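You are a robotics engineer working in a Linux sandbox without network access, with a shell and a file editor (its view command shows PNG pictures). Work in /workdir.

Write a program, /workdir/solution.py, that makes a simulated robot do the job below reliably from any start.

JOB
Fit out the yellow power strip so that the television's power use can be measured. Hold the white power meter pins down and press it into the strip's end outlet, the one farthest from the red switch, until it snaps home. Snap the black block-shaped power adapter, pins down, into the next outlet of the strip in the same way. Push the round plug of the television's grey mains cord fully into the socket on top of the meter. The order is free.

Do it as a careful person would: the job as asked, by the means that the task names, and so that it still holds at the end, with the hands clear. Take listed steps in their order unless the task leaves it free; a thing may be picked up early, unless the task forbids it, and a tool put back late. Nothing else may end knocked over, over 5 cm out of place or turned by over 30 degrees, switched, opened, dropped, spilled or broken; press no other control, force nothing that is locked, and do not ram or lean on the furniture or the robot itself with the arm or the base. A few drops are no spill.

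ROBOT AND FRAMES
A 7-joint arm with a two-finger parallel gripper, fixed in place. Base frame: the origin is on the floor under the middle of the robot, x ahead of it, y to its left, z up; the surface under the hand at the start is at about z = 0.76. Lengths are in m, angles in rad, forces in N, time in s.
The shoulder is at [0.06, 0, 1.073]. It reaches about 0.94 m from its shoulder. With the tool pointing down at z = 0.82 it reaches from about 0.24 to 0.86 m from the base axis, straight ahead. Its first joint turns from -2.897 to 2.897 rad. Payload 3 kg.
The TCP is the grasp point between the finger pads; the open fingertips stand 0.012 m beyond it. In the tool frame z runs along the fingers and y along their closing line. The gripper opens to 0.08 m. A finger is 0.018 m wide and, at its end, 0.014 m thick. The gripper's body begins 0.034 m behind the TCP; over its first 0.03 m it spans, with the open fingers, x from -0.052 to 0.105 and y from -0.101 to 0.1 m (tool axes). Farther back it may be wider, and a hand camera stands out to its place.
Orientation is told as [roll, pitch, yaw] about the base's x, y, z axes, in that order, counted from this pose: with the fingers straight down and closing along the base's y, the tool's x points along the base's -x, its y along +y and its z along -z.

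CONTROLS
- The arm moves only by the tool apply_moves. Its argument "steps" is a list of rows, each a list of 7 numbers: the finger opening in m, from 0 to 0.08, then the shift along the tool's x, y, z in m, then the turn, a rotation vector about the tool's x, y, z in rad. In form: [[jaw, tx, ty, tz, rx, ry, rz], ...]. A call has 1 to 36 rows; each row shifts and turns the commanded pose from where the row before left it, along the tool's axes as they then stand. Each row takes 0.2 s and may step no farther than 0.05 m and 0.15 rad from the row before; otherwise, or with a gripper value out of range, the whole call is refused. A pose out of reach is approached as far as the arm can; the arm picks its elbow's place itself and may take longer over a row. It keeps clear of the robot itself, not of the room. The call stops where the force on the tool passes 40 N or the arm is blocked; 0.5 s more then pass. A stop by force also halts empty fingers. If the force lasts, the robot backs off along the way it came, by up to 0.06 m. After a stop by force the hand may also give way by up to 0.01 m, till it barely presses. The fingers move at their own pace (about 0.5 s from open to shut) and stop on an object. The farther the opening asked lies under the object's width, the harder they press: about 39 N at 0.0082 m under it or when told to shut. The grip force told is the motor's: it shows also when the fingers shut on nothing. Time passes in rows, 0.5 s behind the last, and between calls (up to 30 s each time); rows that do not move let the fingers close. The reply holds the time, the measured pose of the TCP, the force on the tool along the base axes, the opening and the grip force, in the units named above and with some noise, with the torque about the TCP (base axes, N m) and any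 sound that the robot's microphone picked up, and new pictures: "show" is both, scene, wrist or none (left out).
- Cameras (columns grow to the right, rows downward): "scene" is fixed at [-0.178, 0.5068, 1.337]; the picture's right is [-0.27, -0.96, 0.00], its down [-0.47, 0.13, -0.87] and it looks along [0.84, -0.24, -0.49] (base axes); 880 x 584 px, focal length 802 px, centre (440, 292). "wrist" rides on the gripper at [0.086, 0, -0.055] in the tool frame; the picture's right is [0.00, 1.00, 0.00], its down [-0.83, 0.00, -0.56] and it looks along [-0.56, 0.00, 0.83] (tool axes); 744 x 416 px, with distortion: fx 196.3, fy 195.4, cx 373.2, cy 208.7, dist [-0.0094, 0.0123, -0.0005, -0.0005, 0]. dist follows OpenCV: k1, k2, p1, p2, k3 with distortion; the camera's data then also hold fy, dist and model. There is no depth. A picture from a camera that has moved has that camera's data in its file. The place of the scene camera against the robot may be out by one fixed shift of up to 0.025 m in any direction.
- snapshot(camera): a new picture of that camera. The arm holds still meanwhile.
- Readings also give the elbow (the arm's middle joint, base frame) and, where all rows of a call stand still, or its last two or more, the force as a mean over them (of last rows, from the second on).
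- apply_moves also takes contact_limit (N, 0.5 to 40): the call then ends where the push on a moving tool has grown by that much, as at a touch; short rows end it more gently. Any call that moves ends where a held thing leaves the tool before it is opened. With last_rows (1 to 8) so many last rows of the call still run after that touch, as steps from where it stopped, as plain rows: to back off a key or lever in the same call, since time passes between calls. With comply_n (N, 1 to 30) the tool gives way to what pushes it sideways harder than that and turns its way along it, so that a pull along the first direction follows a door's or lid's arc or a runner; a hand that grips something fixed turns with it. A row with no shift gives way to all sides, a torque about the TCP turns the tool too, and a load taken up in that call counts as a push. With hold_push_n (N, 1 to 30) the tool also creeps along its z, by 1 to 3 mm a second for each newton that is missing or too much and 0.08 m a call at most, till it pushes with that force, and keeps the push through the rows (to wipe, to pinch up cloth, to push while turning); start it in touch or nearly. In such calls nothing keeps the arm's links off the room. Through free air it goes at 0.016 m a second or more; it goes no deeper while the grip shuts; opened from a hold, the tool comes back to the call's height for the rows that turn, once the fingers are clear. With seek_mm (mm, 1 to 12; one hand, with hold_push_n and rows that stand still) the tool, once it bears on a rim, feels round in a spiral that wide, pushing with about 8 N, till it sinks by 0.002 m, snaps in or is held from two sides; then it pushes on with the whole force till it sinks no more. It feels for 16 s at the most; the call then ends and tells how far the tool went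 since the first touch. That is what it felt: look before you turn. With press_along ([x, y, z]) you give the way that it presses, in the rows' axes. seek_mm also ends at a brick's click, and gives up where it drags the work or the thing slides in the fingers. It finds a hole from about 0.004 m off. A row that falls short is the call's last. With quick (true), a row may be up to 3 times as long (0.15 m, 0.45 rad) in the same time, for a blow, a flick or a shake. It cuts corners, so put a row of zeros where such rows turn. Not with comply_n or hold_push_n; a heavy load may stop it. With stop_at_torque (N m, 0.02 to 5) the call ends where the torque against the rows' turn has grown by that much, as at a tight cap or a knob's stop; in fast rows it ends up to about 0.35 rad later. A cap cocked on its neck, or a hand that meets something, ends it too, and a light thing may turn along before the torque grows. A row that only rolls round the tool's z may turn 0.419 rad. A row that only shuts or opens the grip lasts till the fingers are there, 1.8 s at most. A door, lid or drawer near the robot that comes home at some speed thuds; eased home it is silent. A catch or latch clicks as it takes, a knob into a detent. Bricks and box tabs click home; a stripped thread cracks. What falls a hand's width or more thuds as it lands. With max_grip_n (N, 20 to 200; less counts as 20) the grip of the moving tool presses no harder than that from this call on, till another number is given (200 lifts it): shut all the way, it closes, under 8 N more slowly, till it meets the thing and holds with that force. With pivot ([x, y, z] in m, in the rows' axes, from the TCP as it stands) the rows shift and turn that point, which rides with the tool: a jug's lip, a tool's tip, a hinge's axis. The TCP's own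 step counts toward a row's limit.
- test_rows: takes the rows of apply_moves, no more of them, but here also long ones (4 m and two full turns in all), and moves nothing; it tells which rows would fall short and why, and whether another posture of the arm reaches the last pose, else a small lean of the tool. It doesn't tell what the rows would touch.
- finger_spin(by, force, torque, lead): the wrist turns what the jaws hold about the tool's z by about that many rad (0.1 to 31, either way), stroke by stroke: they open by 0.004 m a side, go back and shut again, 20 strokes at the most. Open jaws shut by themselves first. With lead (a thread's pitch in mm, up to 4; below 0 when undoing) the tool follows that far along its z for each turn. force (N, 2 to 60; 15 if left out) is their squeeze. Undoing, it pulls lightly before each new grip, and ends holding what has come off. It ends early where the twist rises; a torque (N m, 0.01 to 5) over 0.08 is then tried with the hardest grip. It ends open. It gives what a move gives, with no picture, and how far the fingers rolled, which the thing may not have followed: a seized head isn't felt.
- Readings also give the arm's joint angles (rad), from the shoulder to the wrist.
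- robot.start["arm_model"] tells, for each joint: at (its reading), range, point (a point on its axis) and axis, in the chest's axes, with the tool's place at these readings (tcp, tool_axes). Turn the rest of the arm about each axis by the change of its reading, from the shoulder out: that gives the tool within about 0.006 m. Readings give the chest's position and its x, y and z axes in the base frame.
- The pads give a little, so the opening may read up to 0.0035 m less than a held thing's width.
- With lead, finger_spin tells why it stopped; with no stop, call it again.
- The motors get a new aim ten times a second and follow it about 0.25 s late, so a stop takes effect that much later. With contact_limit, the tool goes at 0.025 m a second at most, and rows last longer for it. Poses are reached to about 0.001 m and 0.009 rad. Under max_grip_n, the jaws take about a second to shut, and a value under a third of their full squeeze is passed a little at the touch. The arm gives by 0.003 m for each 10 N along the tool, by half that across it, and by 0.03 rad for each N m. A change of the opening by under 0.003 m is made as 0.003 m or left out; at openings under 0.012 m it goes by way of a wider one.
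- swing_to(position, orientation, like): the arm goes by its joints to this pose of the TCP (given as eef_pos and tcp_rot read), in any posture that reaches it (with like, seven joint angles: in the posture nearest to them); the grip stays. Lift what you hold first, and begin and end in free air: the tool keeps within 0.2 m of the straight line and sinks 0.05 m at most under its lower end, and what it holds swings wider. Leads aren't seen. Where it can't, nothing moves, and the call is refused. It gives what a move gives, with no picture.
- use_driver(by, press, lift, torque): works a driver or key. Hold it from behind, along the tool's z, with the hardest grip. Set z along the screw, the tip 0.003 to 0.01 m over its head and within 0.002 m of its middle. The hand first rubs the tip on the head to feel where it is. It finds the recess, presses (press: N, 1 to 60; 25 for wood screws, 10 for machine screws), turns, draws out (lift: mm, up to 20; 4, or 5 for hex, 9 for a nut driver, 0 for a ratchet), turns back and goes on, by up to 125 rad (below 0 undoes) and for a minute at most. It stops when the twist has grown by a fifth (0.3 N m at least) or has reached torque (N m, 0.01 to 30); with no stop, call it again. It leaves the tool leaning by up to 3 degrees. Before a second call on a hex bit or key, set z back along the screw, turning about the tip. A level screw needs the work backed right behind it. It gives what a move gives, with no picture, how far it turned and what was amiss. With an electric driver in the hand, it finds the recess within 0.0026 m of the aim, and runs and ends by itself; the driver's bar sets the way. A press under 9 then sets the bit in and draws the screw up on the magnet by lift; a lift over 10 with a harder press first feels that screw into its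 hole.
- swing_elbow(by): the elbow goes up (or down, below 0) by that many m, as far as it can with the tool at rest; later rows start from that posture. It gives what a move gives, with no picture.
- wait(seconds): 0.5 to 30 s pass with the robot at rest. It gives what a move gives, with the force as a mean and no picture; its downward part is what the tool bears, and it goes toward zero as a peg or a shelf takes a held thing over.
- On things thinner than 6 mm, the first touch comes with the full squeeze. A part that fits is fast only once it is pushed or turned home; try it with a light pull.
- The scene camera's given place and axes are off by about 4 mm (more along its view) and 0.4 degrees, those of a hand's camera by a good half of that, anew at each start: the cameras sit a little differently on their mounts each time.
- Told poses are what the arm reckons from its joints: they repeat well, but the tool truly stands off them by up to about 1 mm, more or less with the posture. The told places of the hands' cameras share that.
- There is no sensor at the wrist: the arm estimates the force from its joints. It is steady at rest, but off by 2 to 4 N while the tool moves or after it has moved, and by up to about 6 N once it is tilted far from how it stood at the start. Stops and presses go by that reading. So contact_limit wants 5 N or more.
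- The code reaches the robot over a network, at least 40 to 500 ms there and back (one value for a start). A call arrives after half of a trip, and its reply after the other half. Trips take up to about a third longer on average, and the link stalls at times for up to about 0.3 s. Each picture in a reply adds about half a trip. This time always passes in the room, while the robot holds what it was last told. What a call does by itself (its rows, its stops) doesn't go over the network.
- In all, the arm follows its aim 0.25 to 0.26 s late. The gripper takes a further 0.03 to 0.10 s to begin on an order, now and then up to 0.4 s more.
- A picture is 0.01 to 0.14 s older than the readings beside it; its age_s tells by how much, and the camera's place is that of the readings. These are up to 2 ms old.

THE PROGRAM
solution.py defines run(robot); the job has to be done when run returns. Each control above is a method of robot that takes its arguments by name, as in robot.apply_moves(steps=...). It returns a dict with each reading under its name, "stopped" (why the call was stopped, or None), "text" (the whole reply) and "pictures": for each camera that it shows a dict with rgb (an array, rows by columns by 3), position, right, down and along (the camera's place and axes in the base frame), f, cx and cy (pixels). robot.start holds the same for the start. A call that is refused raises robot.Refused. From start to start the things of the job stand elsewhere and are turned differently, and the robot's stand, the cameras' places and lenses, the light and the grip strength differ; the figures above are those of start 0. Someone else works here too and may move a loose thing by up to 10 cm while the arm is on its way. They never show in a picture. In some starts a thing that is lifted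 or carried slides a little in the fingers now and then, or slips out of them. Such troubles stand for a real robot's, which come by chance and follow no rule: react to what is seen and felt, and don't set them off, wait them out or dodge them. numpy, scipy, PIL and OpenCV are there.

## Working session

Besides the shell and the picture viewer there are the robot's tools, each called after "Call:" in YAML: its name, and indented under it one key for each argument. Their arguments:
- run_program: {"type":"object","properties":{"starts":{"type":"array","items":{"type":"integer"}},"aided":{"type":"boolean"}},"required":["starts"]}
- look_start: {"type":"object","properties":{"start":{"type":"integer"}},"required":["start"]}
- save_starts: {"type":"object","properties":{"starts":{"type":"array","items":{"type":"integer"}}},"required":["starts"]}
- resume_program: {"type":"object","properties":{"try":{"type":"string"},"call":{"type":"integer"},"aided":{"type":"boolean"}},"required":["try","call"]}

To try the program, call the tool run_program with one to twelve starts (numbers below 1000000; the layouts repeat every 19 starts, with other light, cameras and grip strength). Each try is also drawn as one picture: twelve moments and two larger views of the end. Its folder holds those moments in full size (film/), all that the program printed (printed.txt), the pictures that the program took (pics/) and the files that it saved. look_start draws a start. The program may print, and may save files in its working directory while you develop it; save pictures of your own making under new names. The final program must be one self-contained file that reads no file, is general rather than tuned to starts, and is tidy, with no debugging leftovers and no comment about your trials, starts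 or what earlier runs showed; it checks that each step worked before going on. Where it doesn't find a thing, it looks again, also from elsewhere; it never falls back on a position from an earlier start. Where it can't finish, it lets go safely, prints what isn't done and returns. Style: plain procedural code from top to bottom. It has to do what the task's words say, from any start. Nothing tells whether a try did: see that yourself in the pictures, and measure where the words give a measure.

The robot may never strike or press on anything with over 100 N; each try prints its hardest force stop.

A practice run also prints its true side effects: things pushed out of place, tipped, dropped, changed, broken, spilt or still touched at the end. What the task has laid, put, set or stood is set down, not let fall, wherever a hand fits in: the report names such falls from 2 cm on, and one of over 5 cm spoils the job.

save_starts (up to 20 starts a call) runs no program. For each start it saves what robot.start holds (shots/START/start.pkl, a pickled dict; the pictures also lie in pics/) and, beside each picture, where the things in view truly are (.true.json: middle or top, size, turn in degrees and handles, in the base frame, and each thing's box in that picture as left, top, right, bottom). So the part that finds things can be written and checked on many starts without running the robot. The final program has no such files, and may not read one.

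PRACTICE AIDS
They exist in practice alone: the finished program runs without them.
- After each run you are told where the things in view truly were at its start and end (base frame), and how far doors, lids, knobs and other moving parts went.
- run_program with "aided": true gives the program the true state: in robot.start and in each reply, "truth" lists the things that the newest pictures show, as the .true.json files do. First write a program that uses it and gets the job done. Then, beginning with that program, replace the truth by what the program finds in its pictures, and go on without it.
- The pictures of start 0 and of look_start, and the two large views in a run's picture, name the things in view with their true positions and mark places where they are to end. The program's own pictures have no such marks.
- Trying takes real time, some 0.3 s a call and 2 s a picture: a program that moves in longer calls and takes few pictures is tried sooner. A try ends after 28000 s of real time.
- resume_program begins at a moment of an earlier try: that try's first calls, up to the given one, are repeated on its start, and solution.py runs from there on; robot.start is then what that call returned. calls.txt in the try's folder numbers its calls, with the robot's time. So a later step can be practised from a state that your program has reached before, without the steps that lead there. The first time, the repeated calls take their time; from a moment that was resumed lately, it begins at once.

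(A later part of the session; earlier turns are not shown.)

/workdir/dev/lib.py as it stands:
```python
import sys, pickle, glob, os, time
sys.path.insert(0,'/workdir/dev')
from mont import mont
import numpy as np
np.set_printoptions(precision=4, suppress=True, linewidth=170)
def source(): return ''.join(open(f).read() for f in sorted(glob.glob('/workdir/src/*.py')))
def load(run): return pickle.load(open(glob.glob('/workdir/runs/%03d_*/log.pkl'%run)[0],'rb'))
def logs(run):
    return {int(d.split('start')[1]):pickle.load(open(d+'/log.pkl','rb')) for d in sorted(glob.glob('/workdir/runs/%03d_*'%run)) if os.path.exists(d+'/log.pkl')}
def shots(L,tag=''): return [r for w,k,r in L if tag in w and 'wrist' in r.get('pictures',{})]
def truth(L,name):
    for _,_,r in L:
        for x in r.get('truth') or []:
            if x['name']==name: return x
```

View /workdir/v/a.png

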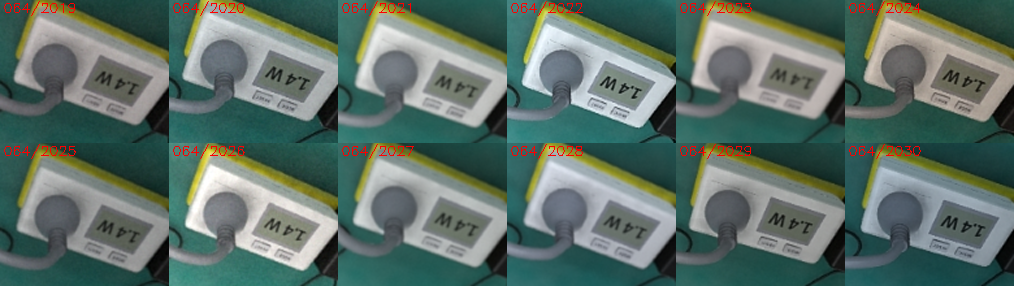

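View /workdir/runs/064_start2021/film.png

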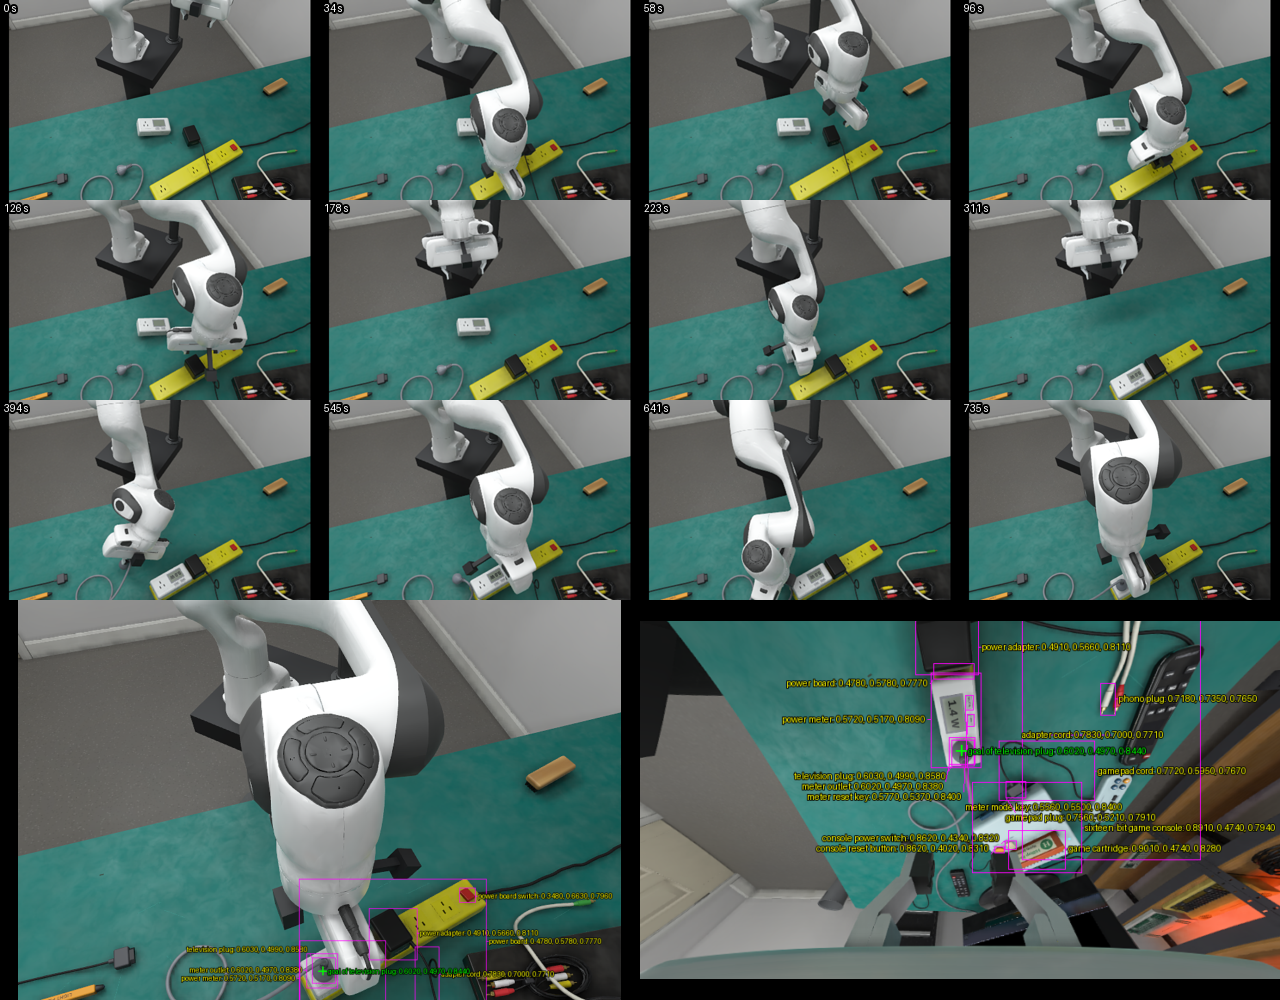

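Call:
run_program:
  starts: [2031,2032,2033,2034,2035,2036,2037,2038,2039,2040,2041,2042]
  aided: false

```text
start 2031: the program ran to its end; ended at 479 s after 281 calls; force stops 0; side effects: none; picture: runs/065_start2031/film.png
truly, at the start (base frame, m): second board outlet middle [0.493, 0.499, 0.794], turned -33.0 degrees; right board outlet middle [0.6, 0.43, 0.794], turned -33.0 degrees; television plug middle [0.508, 0.087, 0.789], turned -91.0 degrees; meter outlet middle [0.427, 0.266, 0.82], turned -52.0 degrees; meter mode key middle [0.402, 0.329, 0.804], slid to -0.0 (shut 0.0, open 0.001); power adapter middle [0.379, 0.436, 0.791], turned -45.0 degrees; meter reset key middle [0.416, 0.311, 0.81], slid to -0.0 (shut 0.0, open 0.001); power meter middle [0.409, 0.288, 0.782], turned -52.0 degrees; power board switch middle [0.347, 0.593, 0.796], turned to 12.0 degrees (shut -12.0, open 12.0)
truly, at the end (base frame, m): television plug middle [0.606, 0.429, 0.857], turned -33.0 degrees; meter outlet middle [0.605, 0.428, 0.838], turned -33.0 degrees; meter reset key middle [0.58, 0.468, 0.84], slid to -0.0 (shut 0.0, open 0.001); meter mode key middle [0.56, 0.481, 0.84], slid to -0.0 (shut 0.0, open 0.001); power meter middle [0.574, 0.448, 0.809], turned -33.0 degrees; power adapter middle [0.493, 0.496, 0.811], turned -33.0 degrees; gamepad plug middle [0.756, 0.451, 0.791], turned -91.0 degrees; power board middle [0.48, 0.508, 0.777], turned -33.0 degrees; console power switch middle [0.862, 0.364, 0.832], slid to 0.012 (shut 0.0, open 0.012); gamepad cord middle [0.772, 0.524, 0.767]; console reset button middle [0.862, 0.332, 0.831], slid to -0.0 (shut 0.0, open 0.003); game cartridge middle [0.901, 0.403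, 0.828], turned -91.0 degrees; sixteen-bit game console middle [0.891, 0.403, 0.794], turned -91.0 degrees; phono plug middle [0.718, 0.665, 0.765], turned -35.0 degrees; adapter cord middle [0.783, 0.629, 0.771]; power board switch middle [0.349, 0.592, 0.796], turned to 12.0 degrees (shut -12.0, open 12.0)
truly, parts that move: meter mode key slides from 0 (shut) to 1 (open) mm: -0 at the start, -0 to -0 on the way, -0 at the end; meter reset key slides from 0 (shut) to 1 (open) mm: -0 at the start, -0 to -0 on the way, -0 at the end; power board switch turns from -12 (shut) to 12 (open) degrees: 12 at the start, 12 to 12 on the way, 12 at the end; console power switch slides from 0 (shut) to 12 (open) mm: 12 at the start, 12 to 12 on the way, 12 at the end; console reset button slides from 0 (shut) to 3 (open) mm: -0 at the start, -0 to -0 on the way, -0 at the end; television remote power key slides from 0 (shut) to 1 (open) mm: -0 at the start, -0 to -0 on the way, -0 at the end; television remote source key slides from 0 (shut) to 1 (open) mm: -0 at the start, -0 to -0 on the way, -0 at the end
The adapter is plugged in.
The power meter is plugged in.
The television plug is plugged in.

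start 2032: the program ran to its end; ended at 561 s after 321 calls; force stops 0; side effects: none; picture: runs/065_start2032/film.png
truly, at the start (base frame, m): second board outlet middle [0.493, 0.641, 0.794], turned -33.0 degrees; right board outlet middle [0.6, 0.571, 0.794], turned -33.0 degrees; television plug middle [0.548, 0.289, 0.793], turned 141.0 degrees; meter outlet middle [0.427, 0.407, 0.82], turned -52.0 degrees; meter mode key middle [0.402, 0.471, 0.804], slid to -0.0 (shut 0.0, open 0.001); meter reset key middle [0.416, 0.452, 0.81], slid to -0.0 (shut 0.0, open 0.001); power meter middle [0.409, 0.43, 0.782], turned -52.0 degrees; power adapter middle [0.379, 0.577, 0.791], turned -45.0 degrees
truly, at the end (base frame, m): television plug middle [0.605, 0.57, 0.857], turned -32.0 degrees; meter outlet middle [0.604, 0.569, 0.838], turned -33.0 degrees; meter reset key middle [0.578, 0.609, 0.84], slid to -0.0 (shut 0.0, open 0.001); meter mode key middle [0.558, 0.621, 0.84], slid to -0.0 (shut 0.0, open 0.001); power meter middle [0.573, 0.589, 0.809], turned -33.0 degrees; power adapter middle [0.492, 0.637, 0.811], turned -33.0 degrees; power board middle [0.48, 0.649, 0.777], turned -33.0 degrees; gamepad plug middle [0.756, 0.592, 0.791], turned -91.0 degrees; console power switch middle [0.862, 0.505, 0.832], slid to 0.012 (shut 0.0, open 0.012); gamepad cord middle [0.772, 0.666, 0.767]; console reset button middle [0.862, 0.473, 0.831], slid to -0.0 (shut 0.0, open 0.003); game cartridge middle [0.901, 0.545, 0.828], turned -91.0 degrees; sixteen-bit game console middle [0.891, 0.545, 0.794], turned -91.0 degrees; phono plug middle [0.718, 0.806, 0.765], turned -36.0 degrees; adapter cord middle [0.783, 0.771, 0.771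]; phono plug middle [0.731, 0.821, 0.765], turned -27.0 degrees
truly, parts that move: meter mode key slides from 0 (shut) to 1 (open) mm: -0 at the start, -0 to -0 on the way, -0 at the end; meter reset key slides from 0 (shut) to 1 (open) mm: -0 at the start, -0 to -0 on the way, -0 at the end; power board switch turns from -12 (shut) to 12 (open) degrees: 12 at the start, 12 to 12 on the way, 12 at the end; console reset button slides from 0 (shut) to 3 (open) mm: -0 at the start, -0 to -0 on the way, -0 at the end; console power switch slides from 0 (shut) to 12 (open) mm: 12 at the start, 12 to 12 on the way, 12 at the end; universal remote mute key slides from 0 (shut) to 1 (open) mm: -0 at the start, -0 to -0 on the way, -0 at the end; television remote power key slides from 0 (shut) to 1 (open) mm: -0 at the start, -0 to -0 on the way, -0 at the end; television remote one key slides from 0 (shut) to 1 (open) mm: -0 at the start, -0 to -0 on the way, -0 at the end
The adapter is plugged in.
The power meter is plugged in.
The television plug is plugged in.

start 2033: the program ran to its end; ended at 1748 s after 968 calls; force stops 0; side effects: none; picture: runs/065_start2033/film.png
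truly, at the start (base frame, m): second board outlet middle [0.493, 0.57, 0.794], turned -33.0 degrees; right board outlet middle [0.6, 0.5, 0.794], turned -33.0 degrees; television plug middle [0.626, 0.359, 0.783], turned 152.0 degrees; meter outlet middle [0.427, 0.336, 0.82], turned -52.0 degrees; meter mode key middle [0.402, 0.4, 0.804], slid to -0.0 (shut 0.0, open 0.001); meter reset key middle [0.416, 0.381, 0.81], slid to -0.0 (shut 0.0, open 0.001); power adapter middle [0.379, 0.506, 0.791], turned -45.0 degrees; power meter middle [0.409, 0.359, 0.782], turned -52.0 degrees; power board switch middle [0.348, 0.664, 0.796], turned to 12.0 degrees (shut -12.0, open 12.0); power board middle [0.479, 0.579, 0.777], turned -33.0 degrees
truly, at the end (base frame, m): television plug middle [0.57, 0.44, 0.784], turned -124.0 degrees; meter outlet middle [0.599, 0.496, 0.838], turned -32.0 degrees; meter reset key middle [0.573, 0.535, 0.84], slid to -0.0 (shut 0.0, open 0.001); meter mode key middle [0.553, 0.548, 0.84], slid to -0.0 (shut 0.0, open 0.001); power meter middle [0.568, 0.515, 0.809], turned -32.0 degrees; power adapter middle [0.488, 0.565, 0.811], turned -34.0 degrees; gamepad plug middle [0.756, 0.521, 0.791], turned -91.0 degrees; power board middle [0.476, 0.578, 0.777], turned -34.0 degrees; console power switch middle [0.862, 0.434, 0.832], slid to 0.012 (shut 0.0, open 0.012); gamepad cord middle [0.772, 0.595, 0.767]; console reset button middle [0.862, 0.402, 0.831], slid to -0.0 (shut 0.0, open 0.003); game cartridge middle [0.901, 0.474, 0.828], turned -91.0 degrees; sixteen-bit game console middle [0.891, 0.474, 0.794], turned -91.0 degrees; adapter cord middle [0.784, 0.7, 0.771]; power board switch middle [0.346, 0.663, 0.796],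 turned to 12.0 degrees (shut -12.0, open 12.0); phono plug middle [0.849, 0.312, 0.765], turned 164.0 degrees
truly, parts that move: meter mode key slides from 0 (shut) to 1 (open) mm: -0 at the start, -0 to -0 on the way, -0 at the end; meter reset key slides from 0 (shut) to 1 (open) mm: -0 at the start, -0 to -0 on the way, -0 at the end; power board switch turns from -12 (shut) to 12 (open) degrees: 12 at the start, 12 to 12 on the way, 12 at the end; universal remote mute key slides from 0 (shut) to 1 (open) mm: -0 at the start, -0 to -0 on the way, -0 at the end; console power switch slides from 0 (shut) to 12 (open) mm: 12 at the start, 12 to 12 on the way, 12 at the end; console reset button slides from 0 (shut) to 3 (open) mm: -0 at the start, -0 to -0 on the way, -0 at the end; universal remote louder key slides from 0 (shut) to 1 (open) mm: -0 at the start, -0 to -0 on the way, -0 at the end; universal remote right key slides from 0 (shut) to 1 (open) mm: -0 at the start, -0 to -0 on the way, -0 at the end
Starting afresh: the television plug is not between the fingers.
While putting it back: the television plug is not between the fingers.
Starting afresh: the television plug is no longer where it was.
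Starting afresh: the television plug is no longer where it was.
Starting afresh: the television plug is not between the fingers.
Starting afresh: there is no way to take hold of the television plug.
Starting afresh: there is no way to take hold of the television plug.
Starting afresh: there is no way to take hold of the television plug.
Starting afresh: there is no way to take hold of the television plug.
Starting afresh: there is no way to take hold of the television plug.
Starting afresh: there is no way to take hold of the television plug.
Starting afresh: there is no way to take hold of the television plug.
Starting afresh: there is no way to take hold of the television plug.
Starting afresh: there is no way to take hold of the television plug.
Starting afresh: there is no way to take hold of the television plug.
Starting afresh: there is no way to take hold of the television plug.
Starting afresh: there is no way to take hold of the television plug.
The adapter is plugged in.
The power meter is plugged in.
The television plug is NOT plugged in.

start 2034: the program ran to its end; ended at 515 s after 304 calls; force stops 0; side effects: none; picture: runs/065_start2034/film.png
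truly, at the start (base frame, m): second board outlet middle [0.493, 0.57, 0.794], turned -33.0 degrees; right board outlet middle [0.6, 0.5, 0.794], turned -33.0 degrees; television plug middle [0.587, 0.216, 0.786], turned -72.0 degrees; meter outlet middle [0.427, 0.337, 0.82], turned -52.0 degrees; meter reset key middle [0.416, 0.382, 0.81], slid to -0.0 (shut 0.0, open 0.001); power meter middle [0.409, 0.359, 0.782], turned -52.0 degrees; meter mode key middle [0.402, 0.4, 0.804], slid to -0.0 (shut 0.0, open 0.001)
truly, at the end (base frame, m): television plug middle [0.604, 0.501, 0.857], turned -33.0 degrees; meter outlet middle [0.604, 0.501, 0.838], turned -33.0 degrees; meter reset key middle [0.578, 0.54, 0.84], slid to -0.0 (shut 0.0, open 0.001); meter mode key middle [0.558, 0.553, 0.84], slid to -0.0 (shut 0.0, open 0.001); power meter middle [0.573, 0.521, 0.809], turned -33.0 degrees; power adapter middle [0.492, 0.569, 0.811], turned -33.0 degrees; gamepad plug middle [0.756, 0.521, 0.791], turned -91.0 degrees; power board middle [0.479, 0.581, 0.777], turned -33.0 degrees; console power switch middle [0.862, 0.435, 0.832], slid to 0.012 (shut 0.0, open 0.012); gamepad cord middle [0.772, 0.595, 0.767]; game cartridge middle [0.901, 0.474, 0.828], turned -91.0 degrees; phono plug middle [0.718, 0.736, 0.765], turned -35.0 degrees; sixteen-bit game console middle [0.891, 0.474, 0.794], turned -91.0 degrees; adapter cord middle [0.783, 0.7, 0.771]; power board switch middle [0.348, 0.664, 0.796], turned to 12.0 degrees (shut -12.0, open 12.0); phono plug middle [0.731, 0.75, 0.765], turned -27.0 degrees
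truly, parts that move: meter reset key slides from 0 (shut) to 1 (open) mm: -0 at the start, -0 to -0 on the way, -0 at the end; meter mode key slides from 0 (shut) to 1 (open) mm: -0 at the start, -0 to -0 on the way, -0 at the end; power board switch turns from -12 (shut) to 12 (open) degrees: 12 at the start, 12 to 12 on the way, 12 at the end; universal remote mute key slides from 0 (shut) to 1 (open) mm: -0 at the start, -0 to -0 on the way, -0 at the end; console power switch slides from 0 (shut) to 12 (open) mm: 12 at the start, 12 to 12 on the way, 12 at the end; console reset button slides from 0 (shut) to 3 (open) mm: -0 at the start, -0 to -0 on the way, -0 at the end; television remote power key slides from 0 (shut) to 1 (open) mm: -0 at the start, -0 to -0 on the way, -0 at the end; television remote source key slides from 0 (shut) to 1 (open) mm: -0 at the start, -0 to -0 on the way, -0 at the end
The adapter is plugged in.
The power meter is plugged in.
The television plug is plugged in.

start 2035: the program ran to its end; ended at 564 s after 306 calls; force stops 0; side effects: none; picture: runs/065_start2035/film.png
truly, at the start (base frame, m): second board outlet middle [0.563, 0.57, 0.794], turned -33.0 degrees; right board outlet middle [0.671, 0.5, 0.794], turned -33.0 degrees; television plug middle [0.629, 0.297, 0.793], turned -51.0 degrees; meter outlet middle [0.497, 0.337, 0.82], turned -52.0 degrees; power meter middle [0.48, 0.359, 0.782], turned -52.0 degrees
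truly, at the end (base frame, m): television plug middle [0.675, 0.499, 0.857], turned -33.0 degrees; meter outlet middle [0.674, 0.498, 0.838], turned -33.0 degrees; meter reset key middle [0.649, 0.538, 0.84], slid to -0.0 (shut 0.0, open 0.001); meter mode key middle [0.628, 0.551, 0.84], slid to -0.0 (shut 0.0, open 0.001); power meter middle [0.644, 0.518, 0.809], turned -33.0 degrees; power adapter middle [0.563, 0.567, 0.811], turned -33.0 degrees; power board middle [0.55, 0.579, 0.777], turned -33.0 degrees; gamepad plug middle [0.826, 0.521, 0.791], turned -91.0 degrees; console power switch middle [0.933, 0.435, 0.832], slid to 0.012 (shut 0.0, open 0.012); gamepad cord middle [0.843, 0.595, 0.767]; console reset button middle [0.932, 0.403, 0.831], slid to -0.0 (shut 0.0, open 0.003); game cartridge middle [0.971, 0.474, 0.828], turned -91.0 degrees; power board switch middle [0.419, 0.663, 0.796], turned to 12.0 degrees (shut -12.0, open 12.0); sixteen-bit game console middle [0.961, 0.474, 0.794], turned -91.0 degrees; phono plug middle [0.789, 0.736, 0.765], turned -37.0 degrees; adapter cord middle [0.855, 0.704, 0.771]
truly, parts that move: meter reset key slides from 0 (shut) to 1 (open) mm: -0 at the start, -0 to -0 on the way, -0 at the end; meter mode key slides from 0 (shut) to 1 (open) mm: -0 at the start, -0 to -0 on the way, -0 at the end; power board switch turns from -12 (shut) to 12 (open) degrees: 12 at the start, 12 to 12 on the way, 12 at the end; universal remote mute key slides from 0 (shut) to 1 (open) mm: -0 at the start, -0 to -0 on the way, -0 at the end; console power switch slides from 0 (shut) to 12 (open) mm: 12 at the start, 12 to 12 on the way, 12 at the end; console reset button slides from 0 (shut) to 3 (open) mm: -0 at the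 start, -0 to -0 on the way, -0 at the end; television remote power key slides from 0 (shut) to 1 (open) mm: -0 at the start, -0 to -0 on the way, -0 at the end; television remote source key slides from 0 (shut) to 1 (open) mm: -0 at the start, -0 to -0 on the way, -0 at the end
The adapter is plugged in.
The power meter is plugged in.
The television plug is plugged in.

start 2036: the program ran to its end; ended at 4778 s after 2306 calls; force stops 0; side effects: none; picture: runs/065_start2036/film.png
truly, at the start (base frame, m): second board outlet middle [0.493, 0.57, 0.794], turned -33.0 degrees; right board outlet middle [0.6, 0.5, 0.794], turned -33.0 degrees; television plug middle [0.774, 0.25, 0.793], turned 108.0 degrees; meter outlet middle [0.427, 0.337, 0.82], turned -52.0 degrees; meter reset key middle [0.416, 0.382, 0.81], slid to -0.0 (shut 0.0, open 0.001); power meter middle [0.409, 0.359, 0.782], turned -52.0 degrees; meter mode key middle [0.402, 0.4, 0.804], slid to -0.0 (shut 0.0, open 0.001); power adapter middle [0.379, 0.506, 0.791], turned -45.0 degrees; power board middle [0.478, 0.579, 0.777], turned -33.0 degrees; light pen plug middle [0.732, 0.168, 0.767], turned 45.0 degrees
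truly, at the end (base frame, m): television plug middle [0.58, 0.5, 0.86], turned -109.0 degrees; meter outlet middle [0.603, 0.498, 0.838], turned -33.0 degrees; dust brush middle [-0.036, 0.742, 0.778], turned -31.0 degrees; power board cord middle [-0.022, 1.029, 0.767]
truly, parts that move: meter reset key slides from 0 (shut) to 1 (open) mm: -0 at the start, -0 to -0 on the way, -0 at the end; meter mode key slides from 0 (shut) to 1 (open) mm: -0 at the start, -0 to -0 on the way, -0 at the end; power board switch turns from -12 (shut) to 12 (open) degrees: 12 at the start, 12 to 12 on the way, 12 at the end; console power switch slides from 0 (shut) to 12 (open) mm: 12 at the start, 12 to 12 on the way, 12 at the end; console reset button slides from 0 (shut) to 3 (open) mm: -0 at the start, -0 to -0 on the way, -0 at the end; television remote power key slides from 0 (shut) to 1 (open) mm: -0 at the start, -0 to -0 on the way, -0 at the end; television remote source key slides from 0 (shut) to 1 (open) mm: -0 at the start, -0 to -0 on the way, -0 at the end; television remote one key slides from 0 (shut) to 1 (open) mm: -0 at the start, -0 to -0 on the way, -0 at the end
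Starting afresh: the television plug is not between the fingers.
Starting afresh: the television plug was not found.
Starting afresh: the television plug was not found.
Starting afresh: the television plug was not found.
Starting afresh: the television plug was not found.
Starting afresh: the television plug was not found.
Starting afresh: the television plug was not found.
Starting afresh: the television plug was not found.
Starting afresh: the television plug was not found.
Starting afresh: the television plug was not found.
Starting afresh: the television plug was not found.
Starting afresh: the television plug was not found.
Starting afresh: the television plug was not found.
Starting afresh: the television plug was not found.
Starting afresh: the television plug was not found.
Starting afresh: the television plug was not found.
The adapter is plugged in.
The power meter is plugged in.
The television plug is NOT plugged in.

start 2037: the program ran to its end; ended at 615 s after 325 calls; force stops 0; side effects: none; picture: runs/065_start2037/film.png
truly, at the start (base frame, m): second board outlet middle [0.564, 0.57, 0.794], turned -33.0 degrees; right board outlet middle [0.671, 0.5, 0.794], turned -33.0 degrees; television plug middle [0.636, 0.24, 0.784], turned -172.0 degrees; meter outlet middle [0.498, 0.336, 0.82], turned -52.0 degrees; power adapter middle [0.45, 0.506, 0.791], turned -45.0 degrees; meter mode key middle [0.473, 0.4, 0.804], slid to -0.0 (shut 0.0, open 0.001); meter reset key middle [0.487, 0.381, 0.81], slid to -0.0 (shut 0.0, open 0.001); power meter middle [0.48, 0.359, 0.782], turned -52.0 degrees; power board switch middle [0.418, 0.664, 0.796], turned to 12.0 degrees (shut -12.0, open 12.0); power board middle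 [0.549, 0.579, 0.777], turned -33.0 degrees; dust brush middle [0.035, 0.742, 0.778], turned -31.0 degrees
truly, at the end (base frame, m): television plug middle [0.673, 0.496, 0.857], turned -33.0 degrees; meter outlet middle [0.673, 0.495, 0.838], turned -33.0 degrees; meter reset key middle [0.647, 0.535, 0.84], slid to -0.0 (shut 0.0, open 0.001); meter mode key middle [0.627, 0.549, 0.84], slid to -0.0 (shut 0.0, open 0.001); power meter middle [0.642, 0.515, 0.809], turned -33.0 degrees; power adapter middle [0.561, 0.564, 0.811], turned -33.0 degrees; power board middle [0.549, 0.577, 0.777], turned -33.0 degrees; gamepad plug middle [0.826, 0.521, 0.791], turned -91.0 degrees; console power switch middle [0.933, 0.434, 0.832], slid to 0.012 (shut 0.0, open 0.012); gamepad cord middle [0.843, 0.595, 0.767]; console reset button middle [0.932, 0.402, 0.831], slid to -0.0 (shut 0.0, open 0.003); game cartridge middle [0.972, 0.474, 0.828], turned -91.0 degrees; power board switch middle [0.418, 0.662, 0.796], turned to 12.0 degrees (shut -12.0, open 12.0); sixteen-bit game console middle [0.962, 0.474, 0.794], turned -91.0 degrees; phono plug middle [0.789, 0.735, 0.765], turned -37.0 degrees; adapter cord middle [0.855, 0.7, 0.771]
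truly, parts that move: meter mode key slides from 0 (shut) to 1 (open) mm: -0 at the start, -0 to -0 on the way, -0 at the end; meter reset key slides from 0 (shut) to 1 (open) mm: -0 at the start, -0 to -0 on the way, -0 at the end; power board switch turns from -12 (shut) to 12 (open) degrees: 12 at the start, 12 to 12 on the way, 12 at the end; console power switch slides from 0 (shut) to 12 (open) mm: 12 at the start, 12 to 12 on the way, 12 at the end; console reset button slides from 0 (shut) to 3 (open) mm: -0 at the start, -0 to -0 on the way, -0 at the end; television remote power key slides from 0 (shut) to 1 (open) mm: -0 at the start, -0 to -0 on the way, -0 at the end; television remote one key slides from 0 (shut) to 1 (open) mm: -0 at the start, -0 to -0 on the way, -0 at the end; television remote source key slides from 0 (shut) to 1 (open) mm: -0 at the start, -0 to -0 on the way, -0 at the end
Starting afresh: the hand met something on its way to the television plug.
The adapter is plugged in.
The power meter is plugged in.
The television plug is plugged in.

start 2038: the program ran to its end; ended at 965 s after 529 calls; force stops 0; side effects: none; picture: runs/065_start2038/film.png
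truly, at the start (base frame, m): second board outlet middle [0.528, 0.605, 0.794], turned -33.0 degrees; right board outlet middle [0.636, 0.536, 0.794], turned -33.0 degrees; television plug middle [0.695, 0.335, 0.794], turned 168.0 degrees; meter outlet middle [0.462, 0.372, 0.82], turned -52.0 degrees; meter reset key middle [0.452, 0.417, 0.81], slid to -0.0 (shut 0.0, open 0.001); power meter middle [0.445, 0.394, 0.782], turned -52.0 degrees; meter mode key middle [0.437, 0.435, 0.804], slid to -0.0 (shut 0.0, open 0.001); power adapter middle [0.414, 0.542, 0.791], turned -45.0 degrees; power board middle [0.514, 0.614, 0.777], turned -33.0 degrees
truly, at the end (base frame, m): television plug middle [0.64, 0.535, 0.857], turned -33.0 degrees; meter outlet middle [0.639, 0.534, 0.838], turned -33.0 degrees; meter reset key middle [0.614, 0.574, 0.84], slid to -0.0 (shut 0.0, open 0.001); meter mode key middle [0.593, 0.587, 0.84], slid to -0.0 (shut 0.0, open 0.001); power meter middle [0.608, 0.554, 0.809], turned -33.0 degrees; power adapter middle [0.527, 0.603, 0.81], turned -33.0 degrees; power board middle [0.515, 0.615, 0.777], turned -33.0 degrees; gamepad plug middle [0.791, 0.556, 0.791], turned -91.0 degrees; console power switch middle [0.898, 0.47, 0.832], slid to 0.012 (shut 0.0, open 0.012); gamepad cord middle [0.808, 0.63, 0.767]; console reset button middle [0.897, 0.438, 0.831], slid to -0.0 (shut 0.0, open 0.003); game cartridge middle [0.936, 0.509, 0.828], turned -91.0 degrees; power board switch middle [0.384, 0.699, 0.796], turned to 12.0 degrees (shut -12.0, open 12.0); sixteen-bit game console middle [0.926, 0.509, 0.794], turned -91.0 degrees; phono plug middle [0.753, 0.771, 0.765], turned -36.0 degrees; adapter cord middle [0.819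, 0.735, 0.771]
truly, parts that move: meter reset key slides from 0 (shut) to 1 (open) mm: -0 at the start, -0 to -0 on the way, -0 at the end; meter mode key slides from 0 (shut) to 1 (open) mm: -0 at the start, -0 to -0 on the way, -0 at the end; power board switch turns from -12 (shut) to 12 (open) degrees: 12 at the start, 12 to 12 on the way, 12 at the end; console power switch slides from 0 (shut) to 12 (open) mm: 12 at the start, 12 to 12 on the way, 12 at the end; console reset button slides from 0 (shut) to 3 (open) mm: -0 at the start, -0 to -0 on the way, -0 at the end; television remote power key slides from 0 (shut) to 1 (open) mm: -0 at the start, -0 to -0 on the way, -0 at the end; television remote source key slides from 0 (shut) to 1 (open) mm: -0 at the start, -0 to -0 on the way, -0 at the end; television remote one key slides from 0 (shut) to 1 (open) mm: -0 at the start, -0 to -0 on the way, -0 at the end
Starting afresh: the television plug could not be carried on.
The adapter is plugged in.
The power meter is plugged in.
The television plug is plugged in.

start 2039: the program ran to its end; ended at 474 s after 286 calls; force stops 0; side effects: none; picture: runs/065_start2039/film.png
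truly, at the start (base frame, m): second board outlet middle [0.457, 0.535, 0.794], turned -33.0 degrees; right board outlet middle [0.565, 0.465, 0.794], turned -33.0 degrees; television plug middle [0.54, 0.331, 0.783], turned 62.0 degrees; meter outlet middle [0.391, 0.301, 0.82], turned -52.0 degrees; meter reset key middle [0.381, 0.346, 0.81], slid to -0.0 (shut 0.0, open 0.001); power meter middle [0.374, 0.323, 0.782], turned -52.0 degrees; meter mode key middle [0.366, 0.365, 0.804], slid to -0.0 (shut 0.0, open 0.001); power adapter middle [0.343, 0.471, 0.791], turned -45.0 degrees; light pen plug middle [0.696, 0.133, 0.767], turned 45.0 degrees; power board middle [0.443, 0.544, 0.777], turned -33.0 degrees
truly, at the end (base frame, m): television plug middle [0.567, 0.463, 0.857], turned -33.0 degrees; meter outlet middle [0.566, 0.462, 0.838], turned -33.0 degrees; meter reset key middle [0.541, 0.502, 0.84], slid to -0.0 (shut 0.0, open 0.001); meter mode key middle [0.521, 0.515, 0.84], slid to -0.0 (shut 0.0, open 0.001); power meter middle [0.536, 0.482, 0.809], turned -33.0 degrees; power adapter middle [0.455, 0.531, 0.811], turned -33.0 degrees; gamepad plug middle [0.72, 0.486, 0.791], turned -91.0 degrees; power board middle [0.443, 0.543, 0.777], turned -33.0 degrees; console power switch middle [0.827, 0.399, 0.832], slid to 0.012 (shut 0.0, open 0.012); gamepad cord middle [0.737, 0.56, 0.767]; game cartridge middle [0.865, 0.439, 0.828], turned -91.0 degrees; sixteen-bit game console middle [0.855, 0.439, 0.794], turned -91.0 degrees; phono plug middle [0.682, 0.7, 0.765], turned -36.0 degrees; adapter cord middle [0.748, 0.665, 0.771]; power board switch middle [0.312, 0.628, 0.796], turned to 12.0 degrees (shut -12.0, open 12.0); phono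 plug middle [0.696, 0.715, 0.765], turned -27.0 degrees
truly, parts that move: meter reset key slides from 0 (shut) to 1 (open) mm: -0 at the start, -0 to -0 on the way, -0 at the end; meter mode key slides from 0 (shut) to 1 (open) mm: -0 at the start, -0 to -0 on the way, -0 at the end; power board switch turns from -12 (shut) to 12 (open) degrees: 12 at the start, 12 to 12 on the way, 12 at the end; universal remote mute key slides from 0 (shut) to 1 (open) mm: -0 at the start, -0 to -0 on the way, -0 at the end; console power switch slides from 0 (shut) to 12 (open) mm: 12 at the start, 12 to 12 on the way, 12 at the end; console reset button slides from 0 (shut) to 3 (open) mm: -0 at the start, -0 to -0 on the way, -0 at the end
The adapter is plugged in.
The power meter is plugged in.
The television plug is plugged in.

start 2040: the program ran to its end; ended at 632 s after 349 calls; force stops 0; side effects: none; picture: runs/065_start2040/film.png
truly, at the start (base frame, m): second board outlet middle [0.493, 0.57, 0.794], turned -33.0 degrees; right board outlet middle [0.6, 0.5, 0.794], turned -33.0 degrees; television plug middle [0.601, 0.347, 0.783], turned 63.0 degrees; meter outlet middle [0.427, 0.337, 0.82], turned -52.0 degrees; meter reset key middle [0.416, 0.382, 0.81], slid to -0.0 (shut 0.0, open 0.001); meter mode key middle [0.402, 0.4, 0.804], slid to -0.0 (shut 0.0, open 0.001); power meter middle [0.409, 0.359, 0.782], turned -52.0 degrees; power adapter middle [0.379, 0.506, 0.791], turned -45.0 degrees; power board middle [0.478, 0.579, 0.777], turned -33.0 degrees; power board switch middle [0.347, 0.664, 0.796], turned to 12.0 degrees (shut -12.0, open 12.0)
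truly, at the end (base frame, m): television plug middle [0.604, 0.5, 0.857], turned -32.0 degrees; meter outlet middle [0.603, 0.5, 0.838], turned -33.0 degrees; meter reset key middle [0.577, 0.539, 0.84], slid to -0.0 (shut 0.0, open 0.001); meter mode key middle [0.557, 0.552, 0.84], slid to -0.0 (shut 0.0, open 0.001); power meter middle [0.572, 0.519, 0.809], turned -33.0 degrees; power adapter middle [0.491, 0.567, 0.811], turned -33.0 degrees; gamepad plug middle [0.756, 0.521, 0.791], turned -91.0 degrees; power board middle [0.479, 0.58, 0.777], turned -33.0 degrees; console power switch middle [0.862, 0.435, 0.832], slid to 0.012 (shut 0.0, open 0.012); gamepad cord middle [0.772, 0.595, 0.767]; console reset button middle [0.862, 0.403, 0.831], slid to -0.0 (shut 0.0, open 0.003); game cartridge middle [0.901, 0.474, 0.828], turned -91.0 degrees; sixteen-bit game console middle [0.891, 0.474, 0.794], turned -91.0 degrees; phono plug middle [0.718, 0.736, 0.765], turned -35.0 degrees; adapter cord middle [0.783, 0.7, 0.771]; power board switch middle [0.347, 0.664, 0.796], turned to 12.0 degrees (shut -12.0, open 12.0)
truly, parts that move: meter reset key slides from 0 (shut) to 1 (open) mm: -0 at the start, -0 to -0 on the way, -0 at the end; meter mode key slides from 0 (shut) to 1 (open) mm: -0 at the start, -0 to -0 on the way, -0 at the end; power board switch turns from -12 (shut) to 12 (open) degrees: 12 at the start, 12 to 12 on the way, 12 at the end; console power switch slides from 0 (shut) to 12 (open) mm: 12 at the start, 12 to 12 on the way, 12 at the end; console reset button slides from 0 (shut) to 3 (open) mm: -0 at the start, -0 to -0 on the way, -0 at the end; universal remote mute key slides from 0 (shut) to 1 (open) mm: -0 at the start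, -0 to -0 on the way, -0 at the end; television remote power key slides from 0 (shut) to 1 (open) mm: -0 at the start, -0 to -0 on the way, -0 at the end
Starting afresh: the television plug is not between the fingers.
The adapter is plugged in.
The power meter is plugged in.
The television plug is plugged in.

start 2041: the program ran to its end; ended at 495 s after 293 calls; force stops 0; side effects: none; picture: runs/065_start2041/film.png
truly, at the start (base frame, m): second board outlet middle [0.493, 0.57, 0.794], turned -33.0 degrees; right board outlet middle [0.6, 0.5, 0.794], turned -33.0 degrees; television plug middle [0.745, 0.271, 0.793], turned 78.0 degrees; meter outlet middle [0.427, 0.337, 0.82], turned -52.0 degrees; power adapter middle [0.379, 0.506, 0.791], turned -45.0 degrees; meter mode key middle [0.402, 0.4, 0.804], slid to -0.0 (shut 0.0, open 0.001); meter reset key middle [0.416, 0.382, 0.81], slid to -0.0 (shut 0.0, open 0.001); power meter middle [0.409, 0.359, 0.782], turned -52.0 degrees; power board switch middle [0.347, 0.664, 0.796], turned to 12.0 degrees (shut -12.0, open 12.0); power board middle [0.478, 0.579, 0.777], turned -33.0 degrees
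truly, at the end (base frame, m): television plug middle [0.603, 0.499, 0.857], turned -33.0 degrees; meter outlet middle [0.603, 0.498, 0.838], turned -33.0 degrees; meter reset key middle [0.577, 0.538, 0.84], slid to -0.0 (shut 0.0, open 0.001); meter mode key middle [0.557, 0.551, 0.84], slid to -0.0 (shut 0.0, open 0.001); power meter middle [0.572, 0.518, 0.809], turned -33.0 degrees; power adapter middle [0.491, 0.567, 0.81], turned -33.0 degrees; gamepad plug middle [0.756, 0.521, 0.791], turned -91.0 degrees; power board middle [0.478, 0.579, 0.777], turned -33.0 degrees; console power switch middle [0.862, 0.435, 0.832], slid to 0.012 (shut 0.0, open 0.012); gamepad cord middle [0.772, 0.595, 0.767]; console reset button middle [0.862, 0.403, 0.831], slid to -0.0 (shut 0.0, open 0.003); game cartridge middle [0.901, 0.474, 0.828], turned -91.0 degrees; sixteen-bit game console middle [0.891, 0.474, 0.794], turned -91.0 degrees; phono plug middle [0.718, 0.735, 0.765], turned -37.0 degrees; adapter cord middle [0.783, 0.701, 0.771]; power board switch middle [0.347, 0.663, 0.796], turned to 12.0 degrees (shut -12.0, open 12.0)
truly, parts that move: meter mode key slides from 0 (shut) to 1 (open) mm: -0 at the start, -0 to -0 on the way, -0 at the end; meter reset key slides from 0 (shut) to 1 (open) mm: -0 at the start, -0 to -0 on the way, -0 at the end; power board switch turns from -12 (shut) to 12 (open) degrees: 12 at the start, 12 to 12 on the way, 12 at the end; console power switch slides from 0 (shut) to 12 (open) mm: 12 at the start, 12 to 12 on the way, 12 at the end; console reset button slides from 0 (shut) to 3 (open) mm: -0 at the start, -0 to -0 on the way, -0 at the end; television remote power key slides from 0 (shut) to 1 (open) mm: -0 at the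 start, -0 to -0 on the way, -0 at the end; television remote source key slides from 0 (shut) to 1 (open) mm: -0 at the start, -0 to -0 on the way, -0 at the end; television remote one key slides from 0 (shut) to 1 (open) mm: -0 at the start, -0 to -0 on the way, -0 at the end
The adapter is plugged in.
The power meter is plugged in.
The television plug is plugged in.

start 2042: the program ran to its end; ended at 489 s after 296 calls; force stops 0; side effects: none; picture: runs/065_start2042/film.png
truly, at the start (base frame, m): second board outlet middle [0.528, 0.535, 0.794], turned -33.0 degrees; right board outlet middle [0.635, 0.465, 0.794], turned -33.0 degrees; television plug middle [0.664, 0.383, 0.793], turned -105.0 degrees; meter outlet middle [0.462, 0.301, 0.82], turned -52.0 degrees; power adapter middle [0.414, 0.471, 0.791], turned -45.0 degrees; meter mode key middle [0.437, 0.365, 0.804], slid to -0.0 (shut 0.0, open 0.001); meter reset key middle [0.451, 0.346, 0.81], slid to -0.0 (shut 0.0, open 0.001); power meter middle [0.445, 0.323, 0.782], turned -52.0 degrees; power board switch middle [0.383, 0.628, 0.796], turned to 12.0 degrees (shut -12.0, open 12.0); power board middle [0.514, 0.544, 0.777], turned -33.0 degrees
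truly, at the end (base frame, m): television plug middle [0.639, 0.463, 0.857], turned -33.0 degrees; meter outlet middle [0.639, 0.462, 0.838], turned -33.0 degrees; meter reset key middle [0.614, 0.502, 0.84], slid to -0.0 (shut 0.0, open 0.001); meter mode key middle [0.593, 0.515, 0.84], slid to -0.0 (shut 0.0, open 0.001); power meter middle [0.608, 0.482, 0.809], turned -33.0 degrees; power adapter middle [0.527, 0.531, 0.811], turned -33.0 degrees; gamepad plug middle [0.791, 0.486, 0.791], turned -91.0 degrees; power board middle [0.515, 0.543, 0.777], turned -33.0 degrees; console power switch middle [0.897, 0.399, 0.832], slid to 0.012 (shut 0.0, open 0.012); gamepad cord middle [0.808, 0.56, 0.767]; console reset button middle [0.897, 0.367, 0.831], slid to -0.0 (shut 0.0, open 0.003); game cartridge middle [0.936, 0.439, 0.828], turned -91.0 degrees; sixteen-bit game console middle [0.926, 0.439, 0.794], turned -91.0 degrees; phono plug middle [0.753, 0.7, 0.765], turned -36.0 degrees; adapter cord middle [0.819, 0.664, 0.771]; power board switch middle [0.384, 0.627, 0.796], turned to 12.0 degrees (shut -12.0, open 12.0)
truly, parts that move: meter mode key slides from 0 (shut) to 1 (open) mm: -0 at the start, -0 to -0 on the way, -0 at the end; meter reset key slides from 0 (shut) to 1 (open) mm: -0 at the start, -0 to -0 on the way, -0 at the end; power board switch turns from -12 (shut) to 12 (open) degrees: 12 at the start, 12 to 12 on the way, 12 at the end; console power switch slides from 0 (shut) to 12 (open) mm: 12 at the start, 12 to 12 on the way, 12 at the end; console reset button slides from 0 (shut) to 3 (open) mm: -0 at the start, -0 to -0 on the way, -0 at the end
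The adapter is plugged in.
The power meter is plugged in.
The television plug is plugged in.
```

```bash
cd /workdir; cat dev/wr.py; cat dev/logger.py; cat dev/topple.py; ls runs/065_start2036/pics | wc -l; ls runs/065_start2036/pics | head; head -5 runs/065_start2036/calls.txt; ls runs/065_start2036/film; df -h /workdir | tail -1
```

```text
# wr.py run start cols scale idx... : wrist pictures by log index
from lib import *
import cv2
L=logs(int(sys.argv[1]))[int(sys.argv[2])]; ims=[]
for i in sys.argv[5:]:
    i=int(i)
    while 'wrist' not in L[i][2].get('pictures',{}): i+=1
    im=cv2.resize(L[i][2]['pictures']['wrist']['rgb'][...,::-1],None,fx=float(sys.argv[4]),fy=float(sys.argv[4]),interpolation=cv2.INTER_AREA); cv2.putText(im,str(i),(3,14),0,.5,(0,0,255)); ims.append(im)
mont(ims,int(sys.argv[3]),'/workdir/v/'+os.environ.get('O','a')+'.png')

# ---- development harness
import pickle as _pickle, time as _time, traceback as _tb
class _Log:
    def __init__(s, robot):
        s.r=robot; s.start=robot.start; s.Refused=robot.Refused; s.log=[('start',{},robot.start)]
    def __getattr__(s,name):
        f=getattr(s.r,name)
        def call(**kw):
            if len(s.log)>globals().get("_CAP",1100): raise SystemError('dev cap')
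            r=f(**kw); who='<'.join(x.name for x in _tb.extract_stack()[-2:-8:-1] if x.name not in('send','rest','run','_run','<module>','<lambda>'))
            s.log.append((who,kw,r))
            if 'eef_pos' in r:
                opts={k:v for k,v in kw.items() if k not in('steps','position','orientation','like','press_along')}
                _calls.write('%d %s %s n%d | t%.0f p%s r%s F%s op%s q%s %s %s\n'%(len(s.log)-1,who,opts,len(kw.get('steps',[])),r['time_s'],r['eef_pos'],np.round(np.degrees(r['tcp_rot']),1),r['force'],r['opening'],np.round(r['joint angles'],2),r['stopped'] or '',r.get('heard','')))
                _calls.flush()
            return r
        return call
def _truth(name):
    for _,_,r in state.robot.log[::-1]:
        for x in r.get('truth') or []:
            if x['name']==name: return x
import builtins as _b
def print(*a):
    _calls.write('   ## '+' '.join(map(str,a))+'\n'); _calls.flush()
def _spy(name):
    f=globals()[name]
    def g(*a,**k):
        r=f(*a,**k); t=_truth('television plug'); l=state.load
        if t and r is not None and (name=='find_twist' or l and l.thing is PLUG):
            p=r if name=='find_twist' else hand()@l.held
            print('  truth plug: dyaw %.0f tilt %s/%.0f d'%(wrap(heading(p[:3,0])-t['yaw']),t.get('tilt'),tilt_of(p)),np.round((place(p,[0,0,.017])-t['centre'])*1e3))
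        return r
    globals()[name]=g
_spy('find_twist'); _spy('measure_held')
_mh=measure_held
def measure_held(view):
    w,k,r=state.robot.log[-1]; l=state.load
    state.robot.log[-1]=('held '+w,dict(k,before=l.held.copy(),mount=state.mount.copy(),thing=l.thing.name,width=l.way.width),r)
    return _mh(view)
_run=run
def run(robot):
    global _calls
    np.set_printoptions(precision=4,suppress=True,linewidth=170)
    _calls=open('moves.txt','w'); L=_Log(robot)
    try: _run(L)
    except Exception:
        print(_tb.format_exc()); _b.print('CRASH',_tb.format_exc()[-300:])
    finally: _pickle.dump(L.log,open('log.pkl','wb'))
_is=inspect_strip
def inspect_strip(pose):
    p=_is(pose); old=state.places.get(STRIP.name)
    if p is None or old is None or gap(p,old)[0]>0.003: print('STRIP',p is not None and (np.round(p[:2,3],3),round(heading(p[:3,0]),1)))
    return p

def run(robot):
    global _CAP; _CAP=420
    begin(robot); state.task='x'
    find(STRIP); pose=find(ADAPTER); survey(ADAPTER)
    k=int(robot.start['eef_pos'][0]*1e4+robot.start['eef_pos'][1]*1e4+.5)%5
    d=(pose@turn('z',(0,20,-20,90,-70)[k]))[:3,0]
    top=place(pose,(0,-0.002,0.036))
    print('TOPPLE',k,sweep(ADAPTER,pose,[top+d*a for a in np.arange(-0.05,0.006 if k<3 else -0.022,0.006)]))
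    plug_in(ADAPTER); print('DONE',len(state.home)); _b.print('DONE',len(state.home),len(state.robot.log))
1234
000_scene.json
000_scene.png
000_wrist.json
000_wrist.png
003_wrist.json
003_wrist.png
006_wrist.json
006_wrist.png
011_wrist.json
011_wrist.png
1 5.7 s swing_to
2 6.5 s apply_moves
3 9.2 s swing_to
4 10.3 s apply_moves
5 11.1 s apply_moves
00_0s.png
01_99s.png
02_201s.png
03_500s.png
04_770s.png
05_1185s.png
06_1621s.png
07_2337s.png
08_2727s.png
09_3353s.png
10_3916s.png
11_4778s.png
/dev/vda        252G   31G   51G  38% /
```

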